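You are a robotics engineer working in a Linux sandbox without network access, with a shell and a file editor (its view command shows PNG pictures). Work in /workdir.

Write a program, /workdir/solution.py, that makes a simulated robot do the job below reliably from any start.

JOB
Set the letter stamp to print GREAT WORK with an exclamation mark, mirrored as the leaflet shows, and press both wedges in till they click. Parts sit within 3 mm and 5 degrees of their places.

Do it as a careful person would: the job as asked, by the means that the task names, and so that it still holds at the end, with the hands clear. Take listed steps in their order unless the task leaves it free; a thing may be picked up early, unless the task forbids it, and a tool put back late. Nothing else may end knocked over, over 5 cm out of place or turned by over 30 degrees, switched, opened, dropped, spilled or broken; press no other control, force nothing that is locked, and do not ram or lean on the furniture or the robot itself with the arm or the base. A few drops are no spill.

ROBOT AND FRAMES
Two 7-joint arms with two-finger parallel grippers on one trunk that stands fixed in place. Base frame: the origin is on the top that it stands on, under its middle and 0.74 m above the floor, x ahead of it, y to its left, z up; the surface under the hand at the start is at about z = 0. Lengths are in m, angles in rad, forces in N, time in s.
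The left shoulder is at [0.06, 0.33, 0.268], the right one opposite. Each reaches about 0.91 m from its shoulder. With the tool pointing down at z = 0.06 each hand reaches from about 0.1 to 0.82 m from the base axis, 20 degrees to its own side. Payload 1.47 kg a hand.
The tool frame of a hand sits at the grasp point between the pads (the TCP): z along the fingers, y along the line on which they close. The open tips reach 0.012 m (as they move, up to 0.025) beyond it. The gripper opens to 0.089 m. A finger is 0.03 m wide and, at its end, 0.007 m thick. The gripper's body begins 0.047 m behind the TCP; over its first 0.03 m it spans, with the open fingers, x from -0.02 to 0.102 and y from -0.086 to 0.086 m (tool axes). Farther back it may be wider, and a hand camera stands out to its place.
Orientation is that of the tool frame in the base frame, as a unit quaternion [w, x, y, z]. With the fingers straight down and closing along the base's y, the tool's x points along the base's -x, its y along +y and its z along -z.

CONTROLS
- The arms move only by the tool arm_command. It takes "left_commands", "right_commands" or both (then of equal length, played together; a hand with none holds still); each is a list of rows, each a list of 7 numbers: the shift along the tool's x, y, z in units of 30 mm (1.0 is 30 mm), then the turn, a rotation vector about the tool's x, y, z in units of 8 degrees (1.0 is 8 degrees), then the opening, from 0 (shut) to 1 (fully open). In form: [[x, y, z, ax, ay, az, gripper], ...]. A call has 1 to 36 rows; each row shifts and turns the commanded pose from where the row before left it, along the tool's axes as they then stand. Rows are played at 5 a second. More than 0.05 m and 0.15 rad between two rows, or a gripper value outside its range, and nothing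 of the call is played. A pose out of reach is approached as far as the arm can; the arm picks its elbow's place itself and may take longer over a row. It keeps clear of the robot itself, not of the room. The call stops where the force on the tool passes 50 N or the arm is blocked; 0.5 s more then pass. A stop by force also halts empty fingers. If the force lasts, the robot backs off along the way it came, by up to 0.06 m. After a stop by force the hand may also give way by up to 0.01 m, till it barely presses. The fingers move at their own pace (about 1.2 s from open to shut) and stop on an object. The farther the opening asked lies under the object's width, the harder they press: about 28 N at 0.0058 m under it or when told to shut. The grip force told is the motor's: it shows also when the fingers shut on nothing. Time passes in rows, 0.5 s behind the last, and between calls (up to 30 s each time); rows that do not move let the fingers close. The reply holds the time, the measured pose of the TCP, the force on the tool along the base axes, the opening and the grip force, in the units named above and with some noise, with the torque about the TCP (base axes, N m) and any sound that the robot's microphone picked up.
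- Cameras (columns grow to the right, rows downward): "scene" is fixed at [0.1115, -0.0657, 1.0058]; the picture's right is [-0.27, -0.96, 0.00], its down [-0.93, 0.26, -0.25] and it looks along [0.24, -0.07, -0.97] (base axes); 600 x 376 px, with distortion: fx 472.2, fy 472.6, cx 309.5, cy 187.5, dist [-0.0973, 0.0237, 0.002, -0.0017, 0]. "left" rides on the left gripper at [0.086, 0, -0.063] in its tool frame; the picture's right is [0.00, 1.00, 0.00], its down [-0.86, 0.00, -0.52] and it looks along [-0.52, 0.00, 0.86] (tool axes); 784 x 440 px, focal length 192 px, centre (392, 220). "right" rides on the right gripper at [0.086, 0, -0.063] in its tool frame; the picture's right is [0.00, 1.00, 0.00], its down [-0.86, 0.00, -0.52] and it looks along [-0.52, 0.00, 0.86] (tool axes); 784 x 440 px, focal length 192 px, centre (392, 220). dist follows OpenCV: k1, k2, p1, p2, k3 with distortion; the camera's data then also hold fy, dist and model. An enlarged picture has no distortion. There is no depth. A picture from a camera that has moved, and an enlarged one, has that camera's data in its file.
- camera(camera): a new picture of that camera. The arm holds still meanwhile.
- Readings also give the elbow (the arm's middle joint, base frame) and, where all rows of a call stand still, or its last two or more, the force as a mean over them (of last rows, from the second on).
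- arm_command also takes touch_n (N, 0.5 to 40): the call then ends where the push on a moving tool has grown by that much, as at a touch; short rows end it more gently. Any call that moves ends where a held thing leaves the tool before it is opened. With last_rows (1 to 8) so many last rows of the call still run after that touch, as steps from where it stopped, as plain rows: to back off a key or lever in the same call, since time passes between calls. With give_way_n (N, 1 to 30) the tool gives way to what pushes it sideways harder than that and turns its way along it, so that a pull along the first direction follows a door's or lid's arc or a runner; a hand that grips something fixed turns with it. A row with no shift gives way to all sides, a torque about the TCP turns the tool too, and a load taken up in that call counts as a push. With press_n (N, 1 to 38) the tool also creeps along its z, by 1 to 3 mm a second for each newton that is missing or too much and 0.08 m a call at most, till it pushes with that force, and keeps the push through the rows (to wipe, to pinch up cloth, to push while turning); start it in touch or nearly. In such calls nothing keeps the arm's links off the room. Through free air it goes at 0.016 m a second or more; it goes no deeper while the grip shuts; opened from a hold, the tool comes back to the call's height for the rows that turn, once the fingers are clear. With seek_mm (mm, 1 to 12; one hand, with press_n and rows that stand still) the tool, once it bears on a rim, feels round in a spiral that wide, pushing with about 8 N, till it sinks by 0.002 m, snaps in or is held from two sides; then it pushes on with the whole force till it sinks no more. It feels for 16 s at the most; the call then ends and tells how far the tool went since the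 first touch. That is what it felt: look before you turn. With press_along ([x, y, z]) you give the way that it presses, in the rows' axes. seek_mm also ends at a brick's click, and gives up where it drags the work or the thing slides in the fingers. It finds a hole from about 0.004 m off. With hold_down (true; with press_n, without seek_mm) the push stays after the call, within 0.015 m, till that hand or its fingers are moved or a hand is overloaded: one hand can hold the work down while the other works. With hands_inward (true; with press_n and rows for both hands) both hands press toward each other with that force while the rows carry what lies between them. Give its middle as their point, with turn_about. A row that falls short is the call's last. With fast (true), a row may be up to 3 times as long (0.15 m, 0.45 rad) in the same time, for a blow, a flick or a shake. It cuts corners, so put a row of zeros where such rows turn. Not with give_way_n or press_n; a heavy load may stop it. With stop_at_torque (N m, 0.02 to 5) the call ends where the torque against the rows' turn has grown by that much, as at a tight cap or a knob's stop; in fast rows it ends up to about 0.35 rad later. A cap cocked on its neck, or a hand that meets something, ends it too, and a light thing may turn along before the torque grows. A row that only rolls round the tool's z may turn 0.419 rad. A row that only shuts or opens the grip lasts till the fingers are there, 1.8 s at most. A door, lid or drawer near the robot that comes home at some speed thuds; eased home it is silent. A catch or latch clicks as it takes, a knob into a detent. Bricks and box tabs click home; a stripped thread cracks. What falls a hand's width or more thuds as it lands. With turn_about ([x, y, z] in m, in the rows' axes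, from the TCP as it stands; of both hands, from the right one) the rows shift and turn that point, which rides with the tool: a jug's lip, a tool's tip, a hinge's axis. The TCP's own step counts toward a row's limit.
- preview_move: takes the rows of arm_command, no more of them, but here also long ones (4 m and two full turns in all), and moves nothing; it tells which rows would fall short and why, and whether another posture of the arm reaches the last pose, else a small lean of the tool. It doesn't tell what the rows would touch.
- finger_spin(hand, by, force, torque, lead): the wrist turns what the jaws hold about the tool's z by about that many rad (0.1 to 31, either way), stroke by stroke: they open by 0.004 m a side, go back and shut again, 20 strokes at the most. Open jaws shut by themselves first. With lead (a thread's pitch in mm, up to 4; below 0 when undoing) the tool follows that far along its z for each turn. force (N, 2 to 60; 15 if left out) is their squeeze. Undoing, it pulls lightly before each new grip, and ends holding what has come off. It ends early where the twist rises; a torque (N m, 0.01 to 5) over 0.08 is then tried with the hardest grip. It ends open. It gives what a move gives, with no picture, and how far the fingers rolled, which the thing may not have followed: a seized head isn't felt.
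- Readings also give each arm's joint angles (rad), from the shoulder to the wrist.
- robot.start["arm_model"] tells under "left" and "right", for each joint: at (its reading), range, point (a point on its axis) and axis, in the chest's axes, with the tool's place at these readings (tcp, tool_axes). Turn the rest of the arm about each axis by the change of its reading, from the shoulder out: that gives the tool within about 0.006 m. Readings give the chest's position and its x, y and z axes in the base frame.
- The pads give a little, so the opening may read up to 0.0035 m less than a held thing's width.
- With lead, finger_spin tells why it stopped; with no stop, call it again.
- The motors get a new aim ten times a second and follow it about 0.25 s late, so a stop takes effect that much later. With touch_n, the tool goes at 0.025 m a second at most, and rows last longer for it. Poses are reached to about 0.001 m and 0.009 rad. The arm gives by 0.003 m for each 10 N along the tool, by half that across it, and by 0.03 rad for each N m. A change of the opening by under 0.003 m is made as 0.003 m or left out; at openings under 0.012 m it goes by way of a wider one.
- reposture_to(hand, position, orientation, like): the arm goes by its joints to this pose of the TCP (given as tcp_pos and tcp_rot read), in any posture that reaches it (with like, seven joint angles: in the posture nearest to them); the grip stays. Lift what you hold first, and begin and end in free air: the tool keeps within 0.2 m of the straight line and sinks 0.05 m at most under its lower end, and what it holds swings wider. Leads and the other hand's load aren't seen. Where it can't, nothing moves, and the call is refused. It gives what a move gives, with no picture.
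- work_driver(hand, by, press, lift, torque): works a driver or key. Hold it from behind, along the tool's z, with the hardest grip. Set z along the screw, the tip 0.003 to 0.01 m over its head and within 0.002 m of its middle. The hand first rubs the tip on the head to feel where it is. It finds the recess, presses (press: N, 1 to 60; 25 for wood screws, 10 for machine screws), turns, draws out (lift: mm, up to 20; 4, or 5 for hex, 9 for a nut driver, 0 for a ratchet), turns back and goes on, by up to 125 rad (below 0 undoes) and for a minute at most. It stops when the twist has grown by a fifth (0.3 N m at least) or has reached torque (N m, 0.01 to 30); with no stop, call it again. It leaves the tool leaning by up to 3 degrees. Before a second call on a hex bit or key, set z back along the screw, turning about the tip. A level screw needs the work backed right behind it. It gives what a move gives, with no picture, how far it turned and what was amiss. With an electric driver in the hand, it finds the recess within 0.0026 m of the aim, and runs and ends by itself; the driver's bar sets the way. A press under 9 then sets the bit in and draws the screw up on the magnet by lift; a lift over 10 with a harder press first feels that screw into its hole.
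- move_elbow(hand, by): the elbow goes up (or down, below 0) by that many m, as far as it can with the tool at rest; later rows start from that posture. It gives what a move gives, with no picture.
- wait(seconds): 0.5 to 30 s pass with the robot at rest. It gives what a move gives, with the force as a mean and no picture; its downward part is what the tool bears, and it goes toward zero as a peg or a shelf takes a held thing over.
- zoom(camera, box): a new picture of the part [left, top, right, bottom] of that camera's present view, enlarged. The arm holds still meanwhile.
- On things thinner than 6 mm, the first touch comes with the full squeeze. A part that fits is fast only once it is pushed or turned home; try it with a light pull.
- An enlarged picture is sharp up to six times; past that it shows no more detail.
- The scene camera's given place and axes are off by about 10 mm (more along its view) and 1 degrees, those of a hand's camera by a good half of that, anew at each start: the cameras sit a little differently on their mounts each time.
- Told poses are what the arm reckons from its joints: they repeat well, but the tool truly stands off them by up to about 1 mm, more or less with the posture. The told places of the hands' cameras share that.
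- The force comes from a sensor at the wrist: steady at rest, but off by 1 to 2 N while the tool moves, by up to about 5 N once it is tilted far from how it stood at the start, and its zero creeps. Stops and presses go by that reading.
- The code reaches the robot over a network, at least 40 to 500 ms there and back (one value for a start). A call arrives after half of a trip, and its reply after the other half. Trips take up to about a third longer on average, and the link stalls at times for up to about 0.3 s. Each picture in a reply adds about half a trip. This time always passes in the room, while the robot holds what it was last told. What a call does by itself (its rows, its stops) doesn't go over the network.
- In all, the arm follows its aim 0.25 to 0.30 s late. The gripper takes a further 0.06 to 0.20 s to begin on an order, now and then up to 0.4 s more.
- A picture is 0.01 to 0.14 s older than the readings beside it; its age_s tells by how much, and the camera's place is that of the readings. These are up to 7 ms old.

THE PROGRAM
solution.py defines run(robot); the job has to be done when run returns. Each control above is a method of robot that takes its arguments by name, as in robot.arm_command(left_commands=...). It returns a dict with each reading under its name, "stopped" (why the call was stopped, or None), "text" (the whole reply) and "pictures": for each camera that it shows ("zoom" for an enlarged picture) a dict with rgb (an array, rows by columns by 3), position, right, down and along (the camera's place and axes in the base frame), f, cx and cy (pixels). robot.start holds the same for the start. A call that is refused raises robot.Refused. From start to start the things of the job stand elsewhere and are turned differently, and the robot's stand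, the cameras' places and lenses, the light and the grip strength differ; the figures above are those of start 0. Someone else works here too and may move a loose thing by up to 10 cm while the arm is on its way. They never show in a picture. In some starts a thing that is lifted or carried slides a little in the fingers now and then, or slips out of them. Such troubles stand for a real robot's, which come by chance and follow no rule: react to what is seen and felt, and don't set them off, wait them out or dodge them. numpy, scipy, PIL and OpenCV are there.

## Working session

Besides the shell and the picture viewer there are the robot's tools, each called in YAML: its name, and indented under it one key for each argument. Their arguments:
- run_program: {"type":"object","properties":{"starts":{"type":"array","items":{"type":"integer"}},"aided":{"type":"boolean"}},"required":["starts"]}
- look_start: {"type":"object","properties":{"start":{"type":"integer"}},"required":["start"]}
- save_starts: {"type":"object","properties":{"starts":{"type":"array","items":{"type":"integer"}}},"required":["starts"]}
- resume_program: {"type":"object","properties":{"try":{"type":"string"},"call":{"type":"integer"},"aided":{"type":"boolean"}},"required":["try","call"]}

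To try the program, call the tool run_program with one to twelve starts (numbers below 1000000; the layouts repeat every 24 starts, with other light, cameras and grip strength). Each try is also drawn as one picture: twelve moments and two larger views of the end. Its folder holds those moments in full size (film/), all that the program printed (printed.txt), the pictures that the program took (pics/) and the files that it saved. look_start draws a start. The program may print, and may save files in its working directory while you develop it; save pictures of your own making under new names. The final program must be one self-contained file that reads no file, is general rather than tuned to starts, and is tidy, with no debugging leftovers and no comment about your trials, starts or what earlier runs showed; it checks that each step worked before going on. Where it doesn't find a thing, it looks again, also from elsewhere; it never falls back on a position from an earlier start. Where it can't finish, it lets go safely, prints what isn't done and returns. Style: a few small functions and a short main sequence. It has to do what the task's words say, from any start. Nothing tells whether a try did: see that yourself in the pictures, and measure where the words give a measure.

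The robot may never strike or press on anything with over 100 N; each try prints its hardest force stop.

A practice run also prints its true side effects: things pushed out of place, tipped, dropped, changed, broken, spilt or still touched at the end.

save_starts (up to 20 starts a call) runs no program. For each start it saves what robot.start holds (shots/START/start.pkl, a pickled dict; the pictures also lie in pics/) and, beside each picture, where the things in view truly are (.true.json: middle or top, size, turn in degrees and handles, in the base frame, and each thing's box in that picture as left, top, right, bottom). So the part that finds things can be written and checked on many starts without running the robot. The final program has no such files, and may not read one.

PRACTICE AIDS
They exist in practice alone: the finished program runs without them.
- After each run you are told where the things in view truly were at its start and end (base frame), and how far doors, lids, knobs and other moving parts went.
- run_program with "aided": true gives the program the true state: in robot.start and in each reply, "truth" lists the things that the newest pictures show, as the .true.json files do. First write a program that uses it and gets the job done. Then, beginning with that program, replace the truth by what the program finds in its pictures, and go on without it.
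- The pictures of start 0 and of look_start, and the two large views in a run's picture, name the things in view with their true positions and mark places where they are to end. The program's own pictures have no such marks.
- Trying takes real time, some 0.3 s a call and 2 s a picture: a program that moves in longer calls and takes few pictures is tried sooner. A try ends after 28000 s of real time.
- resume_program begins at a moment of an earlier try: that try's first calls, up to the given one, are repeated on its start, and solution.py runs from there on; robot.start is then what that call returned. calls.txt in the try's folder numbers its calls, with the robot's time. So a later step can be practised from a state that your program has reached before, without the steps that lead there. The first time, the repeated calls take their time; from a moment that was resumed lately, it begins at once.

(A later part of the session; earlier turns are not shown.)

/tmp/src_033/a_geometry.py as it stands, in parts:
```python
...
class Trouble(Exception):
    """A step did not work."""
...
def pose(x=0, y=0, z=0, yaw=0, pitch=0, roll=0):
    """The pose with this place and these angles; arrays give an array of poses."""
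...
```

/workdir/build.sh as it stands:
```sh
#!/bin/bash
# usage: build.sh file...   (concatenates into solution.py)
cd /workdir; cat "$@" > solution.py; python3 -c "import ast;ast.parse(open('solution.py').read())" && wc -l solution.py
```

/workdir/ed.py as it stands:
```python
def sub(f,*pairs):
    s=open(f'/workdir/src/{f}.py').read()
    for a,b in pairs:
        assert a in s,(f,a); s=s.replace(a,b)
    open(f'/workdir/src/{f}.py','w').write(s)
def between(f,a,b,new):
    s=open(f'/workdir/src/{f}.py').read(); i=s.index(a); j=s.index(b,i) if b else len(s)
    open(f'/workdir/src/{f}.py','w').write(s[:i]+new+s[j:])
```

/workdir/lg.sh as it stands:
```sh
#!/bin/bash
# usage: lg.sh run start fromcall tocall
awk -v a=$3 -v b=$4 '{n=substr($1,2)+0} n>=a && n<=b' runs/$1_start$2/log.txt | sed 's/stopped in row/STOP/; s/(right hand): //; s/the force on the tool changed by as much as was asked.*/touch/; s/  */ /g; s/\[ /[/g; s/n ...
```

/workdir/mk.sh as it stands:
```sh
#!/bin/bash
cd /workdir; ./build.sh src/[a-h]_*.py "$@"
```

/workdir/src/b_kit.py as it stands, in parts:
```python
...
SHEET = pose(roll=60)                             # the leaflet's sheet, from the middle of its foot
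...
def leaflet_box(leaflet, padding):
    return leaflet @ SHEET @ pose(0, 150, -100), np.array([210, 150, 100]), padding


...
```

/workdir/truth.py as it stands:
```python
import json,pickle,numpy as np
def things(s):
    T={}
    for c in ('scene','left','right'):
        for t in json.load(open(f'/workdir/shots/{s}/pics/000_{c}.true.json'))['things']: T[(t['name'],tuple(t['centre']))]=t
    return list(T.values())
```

View /workdir/runs/042_start131/film.png

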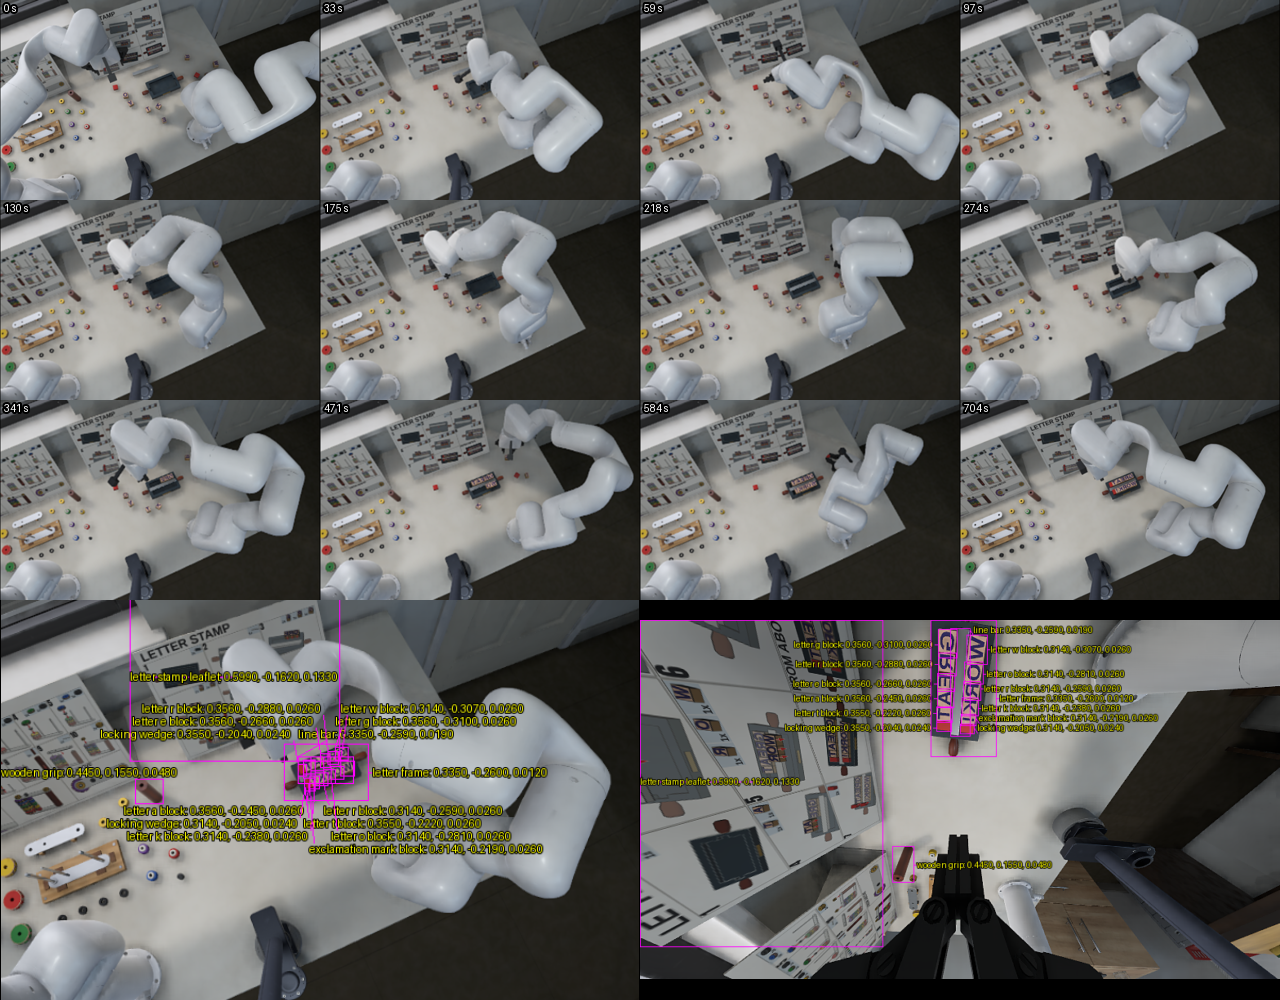

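View /workdir/runs/042_start124/film.png

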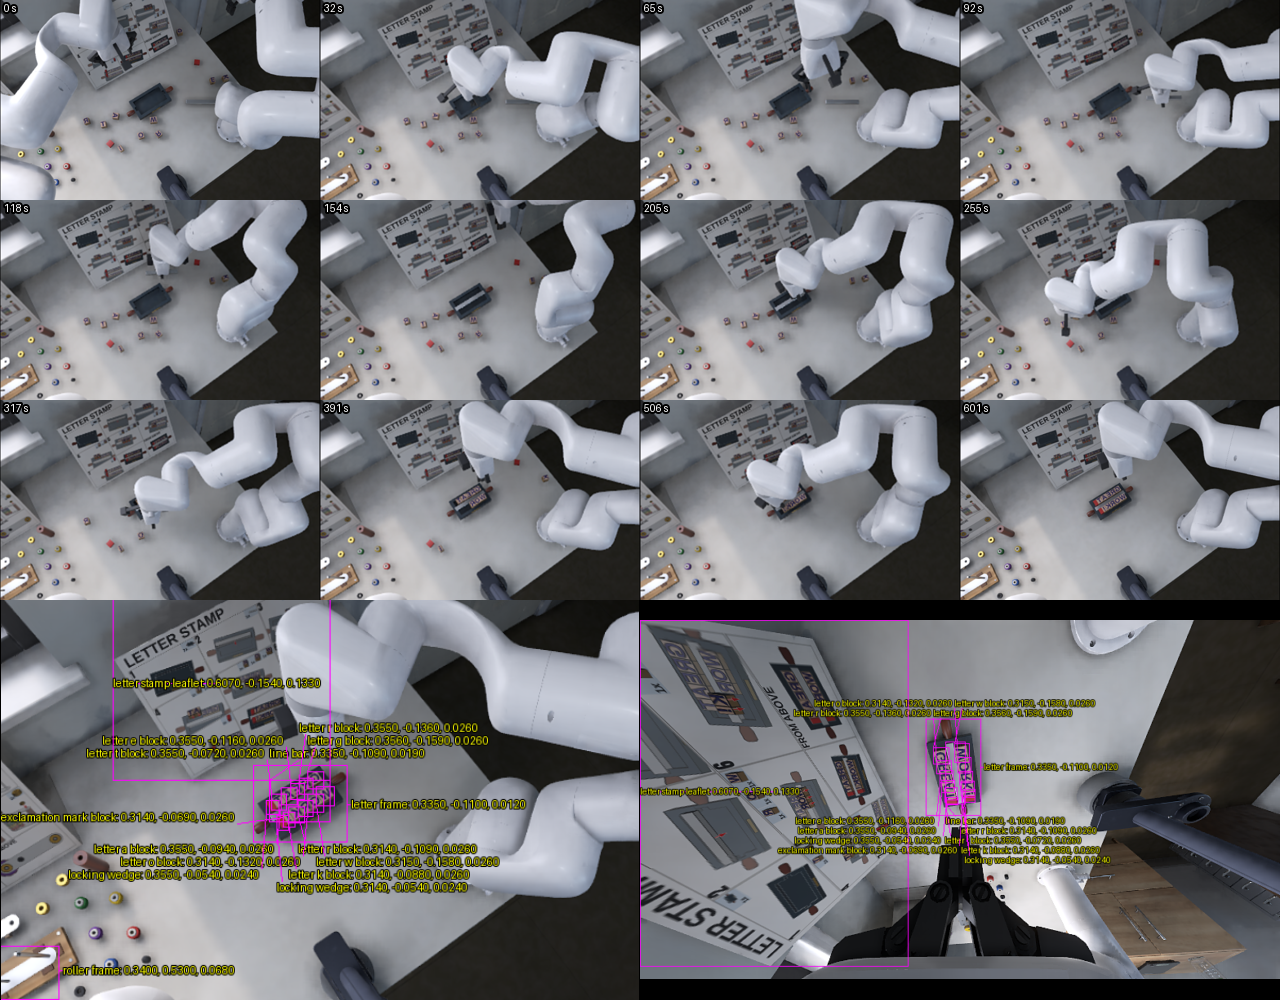

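```bash
cd /workdir && cp solution.py /tmp/sol_042.py && rm -rf /tmp/src_042 && cp -r src /tmp/src_042 && ls runs/042_start124 && ls runs/042_start124/film
```

```text
calls.txt
film
film.png
pics
printed.txt
solution.py
00_0s.png
01_32s.png
02_65s.png
03_92s.png
04_118s.png
05_154s.png
06_205s.png
07_255s.png
08_317s.png
09_391s.png
10_506s.png
11_601s.png
```

```bash
cd /workdir && cat > src/x_leaf.py <<'E'


_log0 = _log; _LF = [None]
def _log(*a):
    _log0(*a)
    for t in _TRUTH.get('now', []):
        if t['name'] == 'letter stamp leaflet' and (t['centre'], t['yaw']) != _LF[0]:
            _LF[0] = (t['centre'], t['yaw']); _log0('LEAFLET', t['centre'], t['yaw'])
_install1 = install
def install(bench, slot):
    if len(bench.seated) >= 3: raise Trouble('enough')
    _install1(bench, slot)
E
./mk.sh src/x_debug.py src/x_leaf.py
```

```text
1580 solution.py
```

run_program:
  starts: [124]
  aided: true

```text
start 124: the program ran to its end; ended at 206 s after 130 calls; force stops 0; side effects: none; picture: runs/043_start124/film.png
truly, at the start (base frame, m): line bar middle [0.214, -0.291, 0.007], turned 56.0 degrees; letter g block middle [0.547, -0.404, 0.014], turned -107.0 degrees; letter r block middle [0.405, 0.154, 0.014], turned -102.0 degrees; letter e block middle [0.266, -0.383, 0.014], turned 68.0 degrees; letter a block middle [0.358, 0.042, 0.014], turned 140.0 degrees; letter t block middle [0.355, 0.101, 0.014], turned -109.0 degrees; letter w block middle [0.259, -0.078, 0.014], turned 63.0 degrees; letter o block middle [0.233, -0.002, 0.014], turned 77.0 degrees; letter r block middle [0.2, -0.063, 0.014], turned 96.0 degrees; letter k block middle [0.244, -0.437, 0.014], turned -16.0 degrees; exclamation mark block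 middle [0.233, 0.092, 0.014], turned 91.0 degrees; locking wedge middle [0.275, 0.118, 0.007], turned 16.0 degrees; locking wedge middle [0.378, -0.382, 0.007], turned -40.0 degrees; letter stamp leaflet middle [0.603, -0.154, 0.133], turned -91.0 degrees; letter frame middle [0.335, -0.11, 0.012], turned -90.0 degrees; wooden grip middle [0.445, 0.305, 0.048], turned -90.0 degrees
truly, at the end (base frame, m): line bar middle [0.335, -0.11, 0.019], turned 90.0 degrees; letter g block middle [0.355, -0.159, 0.026], turned -90.0 degrees; letter r block middle [0.405, 0.154, 0.014], turned -102.0 degrees; letter e block middle [0.266, -0.383, 0.014], turned 68.0 degrees; letter a block middle [0.358, 0.042, 0.014], turned 140.0 degrees; letter t block middle [0.355, 0.101, 0.014], turned -109.0 degrees; letter w block middle [0.259, -0.078, 0.014], turned 63.0 degrees; letter o block middle [0.233, -0.002, 0.014], turned 77.0 degrees; letter r block middle [0.355, -0.136, 0.026], turned -90.0 degrees; letter k block middle [0.244, -0.437, 0.014], turned -16.0 degrees; exclamation mark block middle [0.233, 0.092, 0.014], turned 91.0 degrees; locking wedge middle [0.275, 0.118, 0.007], turned 16.0 degrees; locking wedge middle [0.378, -0.382, 0.007], turned -40.0 degrees; letter frame middle [0.335, -0.11, 0.012], turned -90.0 degrees; letter stamp leaflet middle [0.608, -0.154, 0.133], turned -90.0 degrees; roller frame middle [0.34, 0.53, 0.068], turned -90.0 degrees
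Stopped: enough. Not set: E, A, T, W, O, R, K, !, wedge, wedge.
calls 130 t 206.4 real 445
```

```bash
cd /workdir && ./mk.sh && ./lg.sh 043 124 1 130 150 | grep -v "best_fit\|oblong\|told-aim" | grep -n -B14 -A2 LEAFLET | tail -48; grep leaflet runs/043_start124/log.txt
```

```text
1483 solution.py
1-[1 t3] arm_ 0 [345.7 -489.7 350.8 -179.89 -0. ] w88.8 F [0. 0.1 -0.1] M [-0.02 -0.01 0. ] 
2-[2 t6] repo 0 {'hand': 'left'} [345.7 -489.8 350.8 -179.89 0. ] w88.8 F [-0.2 0.1 0.2] M [-0.01 -0.02 0. ] 
3:[2 t6] LEAFLET [0.603, -0.154, 0.133] -91.0
4-[3 t7] arm_ 1 [345.5 -489.6 359.7 -180. 0. ] w88.8 F [0.6 0.4 -0.1] M [-0.06 0.09 0. ] 
5-[4 t10] repo 0 {'hand': 'right'} [305.5 -180.2 303.8 0.16 -28.24] w88.8 F [0.3 0.4 0.3] M [-0.07 0.06 -0.04] 
--
80-[80 t137] arm_ 3 [334.9 -111.1 89.1 -90. -1.54] w24.4 F [-0.2 0.6 0. ] M [-0.1 -0.04 -0.01] 
81-[80 t137] >> is_in_place bar
82-[81 t137] >> install G
83-[82 t137] plan 1 0.0s [320. -150. 280. -93.89 -0. ] [329.93 -124.2 ]
84-[83 t140] arm_ 7 [320.2 -149.7 280.3 -93.81 -0.15] w24.4 F [0.3 -0.2 0.1] M [0.03 0.05 0. ] 
85-[84 t141] repo 0 {'hand': 'right'} [320.4 -149.8 280.1 -93.73 0.08] w24.4 F [-0.2 0.1 0.1] M [-0.01 -0.03 0. ] 
86-[84 t141] >> pick G
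87-[85 t141] plan 2 0.1s [549.17 -399.47 40.6 -107.03 -0. ] [345. -150.]
88-[86 t145] arm_ 14 [548.7 -399.9 89.6 -107.31 0.07] w37.2 F [-0.5 0.2 -0.4] M [-0.02 -0.07 0. ] 
89-[87 t145] recognise [547.91 -403.58 12.5 ] ('G', ([546.96, -404.64, 12.5 , -106.49, 0. , 0. ])) TRUE letter g block [547. -404. 14.] yaw -107.0 tilt 0
90-[87 t145] >> take G
91-[88 t147] arm_ 1 [548. -401.3 71.8 -106.83 0.16] w37.2 F [-0.1 0.3 -0.1] M [-0.05 -0.02 0. ] 
92-[89 t149] arm_ 7 {'touch_n': 8} [548. -400.7 40.3 -106.67 0.16] w37.2 F [-0.6 0.3 0.7] M [-0.03 -0.06 0.04] 
93-[90 t150] arm_ 2 [548.1 -400.8 40.3 -106.26 0.18] w24.0 F [0.2 0. 0.1] M [0. 0.02 0. ] 
94:[90 t150] LEAFLET [0.607, -0.154, 0.133] -90.0
95-[91 t152] arm_ 3 [547.5 -400.6 90.3 -106.26 0.18] w24.0 F [-0.2 0. -0.2] M [-0.01 -0.02 0.01] 
96:[91 t152] LEAFLET [0.608, -0.154, 0.133] -90.0
97-[91 t152] >> set_in_frame G
98-[92 t152] plan 1 0.1s [355.39 -156.18 52.27 -89.9 0.18] [400. -400.52]
[7 t14] leaflet [ 505. -150.    0.  -90.    0.    0.]
[44 t71] leaflet [ 510.5 -148.5    0.   -90.5    0.     0. ]
```

```bash
cd /workdir && python3 - <<'E'
from ed import sub
sub('b_kit',('''def leaflet_box(leaflet, padding):
    return leaflet @ SHEET @ pose(0, 150, -100), np.array([210, 150, 100]), padding
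''','''def leaflet_box(leaflet, padding):
    """The box around the sheet and its stand; the padding counts twice at the ends, whose place is less sure."""
    return leaflet @ SHEET @ pose(0, 150, -100), np.array([210 + padding, 150, 100]), padding
'''))
E
./mk.sh; nproc; (for g in "0 1 2 3 4 5" "6 7 8 9 10 11" "12 13 14 15 16 17" "18 19 20 21 22 23"; do timeout 560 python3 mock.py $g 2>&1 | cut -c1-230 & done; wait) | sort -n
```

```text
1484 solution.py
2
0 missing [] bar-0 G-0 R+0 E+0 A-0 T-0 W+12 >[ 423. -224.]+12 W+0 O-0 R+12 >[ 424. -225.]+12 R+0 K-0 !-0 wedge+22 >[ 408. -249.]-68 wedge+0 wedge+22 >[339.  84.]-68 wedge+0 bad 0 t 482 cpu 18
1 missing [] bar-0 G+0 R+0 E-0 A-0 T-0 W-0 O-0 R-0 K-0 !+0 wedge+22 >[ 390. -152.]-68 wedge-0 wedge+22 >[180.  -2.]-68 wedge-0 bad 9 t 451 cpu 14
2 missing [] bar-0 G-0 R-0 E-0 A-12 >[ 423. -224.]-12 A-0 T-0 W-0 O-0 R+22 >[245.  20.]+22 R+0 K-0 !-0 wedge+22 >[210. -12.]-68 wedge-0 wedge+35 >[240. -42.]-55 wedge-0 bad 0 t 477 cpu 19
3 missing [] bar-0 G-0 R-0 E+12 >[ 393. -114.]+12 E+0 A-0 T+0 W-0 O-0 R-0 K+12 >[ 393. -174.]+12 K+0 !+0 wedge+22 >[309. 104.]-68 wedge-0 wedge-68 >[ 399. -222.]+22 wedge-0 bad 0 t 485 cpu 18
4 missing [] bar-12 >[ 426. -218.]-12 bar+0 G+12 >[ 447. -322.]+12 G+0 R-0 E-0 A+0 T-0 W-0 O-0 R-0 K+0 !-0 wedge+22 >[231.  24.]-68 wedge-0 wedge+22 >[ 420. -312.]-68 wedge-0 bad 0 t 502 cpu 17
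5 missing ['E'] bar-0 G-0 R+12 >[ 447. -124.]+12 R+0 A-0 T+12 >[334. -95.]+12 T-0 W-0 O-0 R-0 K-0 !+0 wedge+22 >[ 450. -224.]-68 wedge-0 wedge-0 >[ 360. -128.]-0 wedge+22 >[ 450. -224.]-68 wedge-0 bad 0 t 474 cpu 18
6 missing [] bar-0 G+22 >[ 455. -200.]+22 G+0 R-0 E+0 A+0 T-0 W+22 >[300. -49.]+22 W-0 O-0 R-0 K-0 !-0 wedge+22 >[ 450. -202.]-68 wedge-0 wedge-68 >[ 429. -312.]+22 wedge+0 bad 0 t 493 cpu 20
7 missing [] bar-0 G-0 R+0 E+12 >[ 423. -302.]+12 E-0 A-0 T+0 W+12 >[184.   5.]+12 W+0 O-0 R+12 >[177.   6.]+12 R+0 K+12 >[184.   5.]+12 K+0 !-0 wedge+22 >[390. -82.]-68 wedge-0 wedge+22 >[ 390. -124.]-68 wedge-0 bad 0 t 544 cpu 2
8 missing [] bar+22 >[ 420. -283.]+22 bar-0 G-0 R-0 E-0 A-0 T-0 W-0 O+0 R+22 >[188.   7.]+22 R-0 K-0 !-0 wedge+22 >[390.  -4.]-68 wedge+0 wedge+22 >[ 378. -169.]-68 wedge+0 bad 2 t 471 cpu 18
9 missing [] bar-0 G-0 R-0 E-0 A-0 T-0 W-0 O-0 R-0 K+12 >[ 423. -224.]+12 K+0 !-0 wedge+22 >[279.  84.]-68 wedge-0 wedge+22 >[ 450. -234.]-68 wedge-0 bad 0 t 433 cpu 16
10 missing [] bar-0 G-0 R-0 E-0 A-0 T-0 W+12 >[180.   7.]+12 W-0 O-0 R-0 K+0 !-0 wedge+22 >[339. 104.]-68 wedge-0 wedge-0 >[390. -58.]-0 wedge+22 >[ 390. -154.]-68 wedge-0 bad 0 t 499 cpu 19
11 missing [] bar-0 G-12 >[ 364. -495.]-12 G-0 R-0 E+12 >[ 423. -142.]+12 E+0 A-0 T-0 W-0 O-0 R+0 K-0 !-0 wedge+22 >[ 399. -450.]-68 wedge+0 wedge+22 >[ 450. -162.]-68 wedge-0 bad 1 t 466 cpu 16
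12 missing [] bar-0 G-0 R+0 E-0 A+22 >[ 395. -170.]+22 A-0 T-0 W-0 O-0 R-12 >[184.   5.]-12 R-0 K-12 >[184.   5.]-12 K-0 !-0 wedge+22 >[309. 140.]-68 wedge-0 wedge+22 >[ 390. -184.]-68 wedge-0 bad 0 t 518 cpu 21
13 missing ['wedge'] bar-0 G-0 R+0 E-0 A-0 T-0 W-0 O+0 R-0 K-0 !+12 >[ 332. -541.]+12 !-0 wedge+22 >[ 264. -628.]-68 wedge-0 bad 0 t 409 cpu 12
14 missing [] bar-0 G-0 R-0 E-0 A-0 T-0 W-0 >[ 450. -168.]-0 W-0 O-0 R+22 >[249. -18.]+22 R-0 K-0 !-0 wedge-12 >[ 421. -228.]-12 wedge+22 >[ 450. -162.]-68 wedge-0 wedge+22 >[291.  54.]-68 wedge-0 bad 0 t 517 cpu 22
15 missing [] bar-0 G+12 >[ 393. -204.]+12 G+0 R-0 E+22 >[ 390. -109.]+22 E-0 A+0 T-0 W-0 O-0 R-0 K-0 !-0 wedge+22 >[180.   8.]-68 wedge+0 wedge+22 >[ 390. -214.]-68 wedge-0 bad 0 t 474 cpu 18
16 missing [] bar-0 G-0 R-0 E-0 A+0 T-0 W+0 O-0 R-0 K+22 >[ 455. -190.]+22 K+0 !-0 wedge+22 >[279.  84.]-68 wedge+0 wedge-0 >[ 450. -168.]+0 wedge+22 >[450. -54.]-68 wedge-0 bad 1 t 497 cpu 20
17 missing [] bar-0 G-0 R-0 E-0 A-0 T-0 W-0 O-0 R-0 K-0 !-0 wedge+35 >[240. -42.]-55 wedge-0 wedge-0 >[390. 132.]+0 wedge+22 >[369.  54.]-68 wedge-0 bad 0 t 456 cpu 16
18 missing [] bar-0 G-0 R-0 E-0 A-0 T-0 W-12 >[ 423. -224.]-12 W-0 O-0 R-0 K-0 !+0 wedge+0 >[240. -18.]+0 wedge+22 >[261.  84.]-68 wedge-0 wedge+22 >[219. -30.]-68 wedge+0 bad 2 t 499 cpu 20
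19 missing [] bar-0 G+22 >[ 425. -310.]+22 G-0 R+0 E-0 A-0 T-0 W-0 O-0 R+0 K-0 !-0 wedge+22 >[ 450. -162.]-68 wedge-0 wedge+22 >[309.  60.]-68 wedge+0 bad 1 t 466 cpu 16
20 missing [] bar-0 G-0 R-0 E-0 A-0 T-0 W-0 O-0 R-0 K+22 >[ 395. -140.]+22 K+0 !-0 wedge-12 >[ 391. -148.]-12 wedge+22 >[390. -82.]-68 wedge-0 wedge+22 >[348.  83.]-68 wedge+0 bad 0 t 497 cpu 19
21 missing [] bar-0 G-0 R-0 E+12 >[270.  17.]+12 E-0 A-0 T+0 W-0 O-0 R-0 K-0 !-0 wedge+22 >[228.   3.]-68 wedge-0 wedge+22 >[ 420. -282.]-68 wedge-0 bad 0 t 449 cpu 16
22 missing [] bar-0 G-0 R-0 E-0 A-0 T-0 W-0 O-0 R+12 >[245. -18.]+12 R-0 K+0 !+0 wedge+0 >[240. -18.]+0 wedge+22 >[321.  54.]-68 wedge-0 wedge+22 >[ 450. -162.]-68 wedge-0 bad 1 t 520 cpu 20
23 missing [] bar-0 G-0 R-0 E-0 A+12 >[ 424. -375.]+12 A+0 T-0 W-0 O-0 R-0 K-0 !-0 wedge+22 >[ 393. -440.]+22 wedge+22 >[ 450. -354.]-68 wedge-0 wedge+22 >[294. -48.]-68 wedge-0 bad 2 t 490 cpu 18
```

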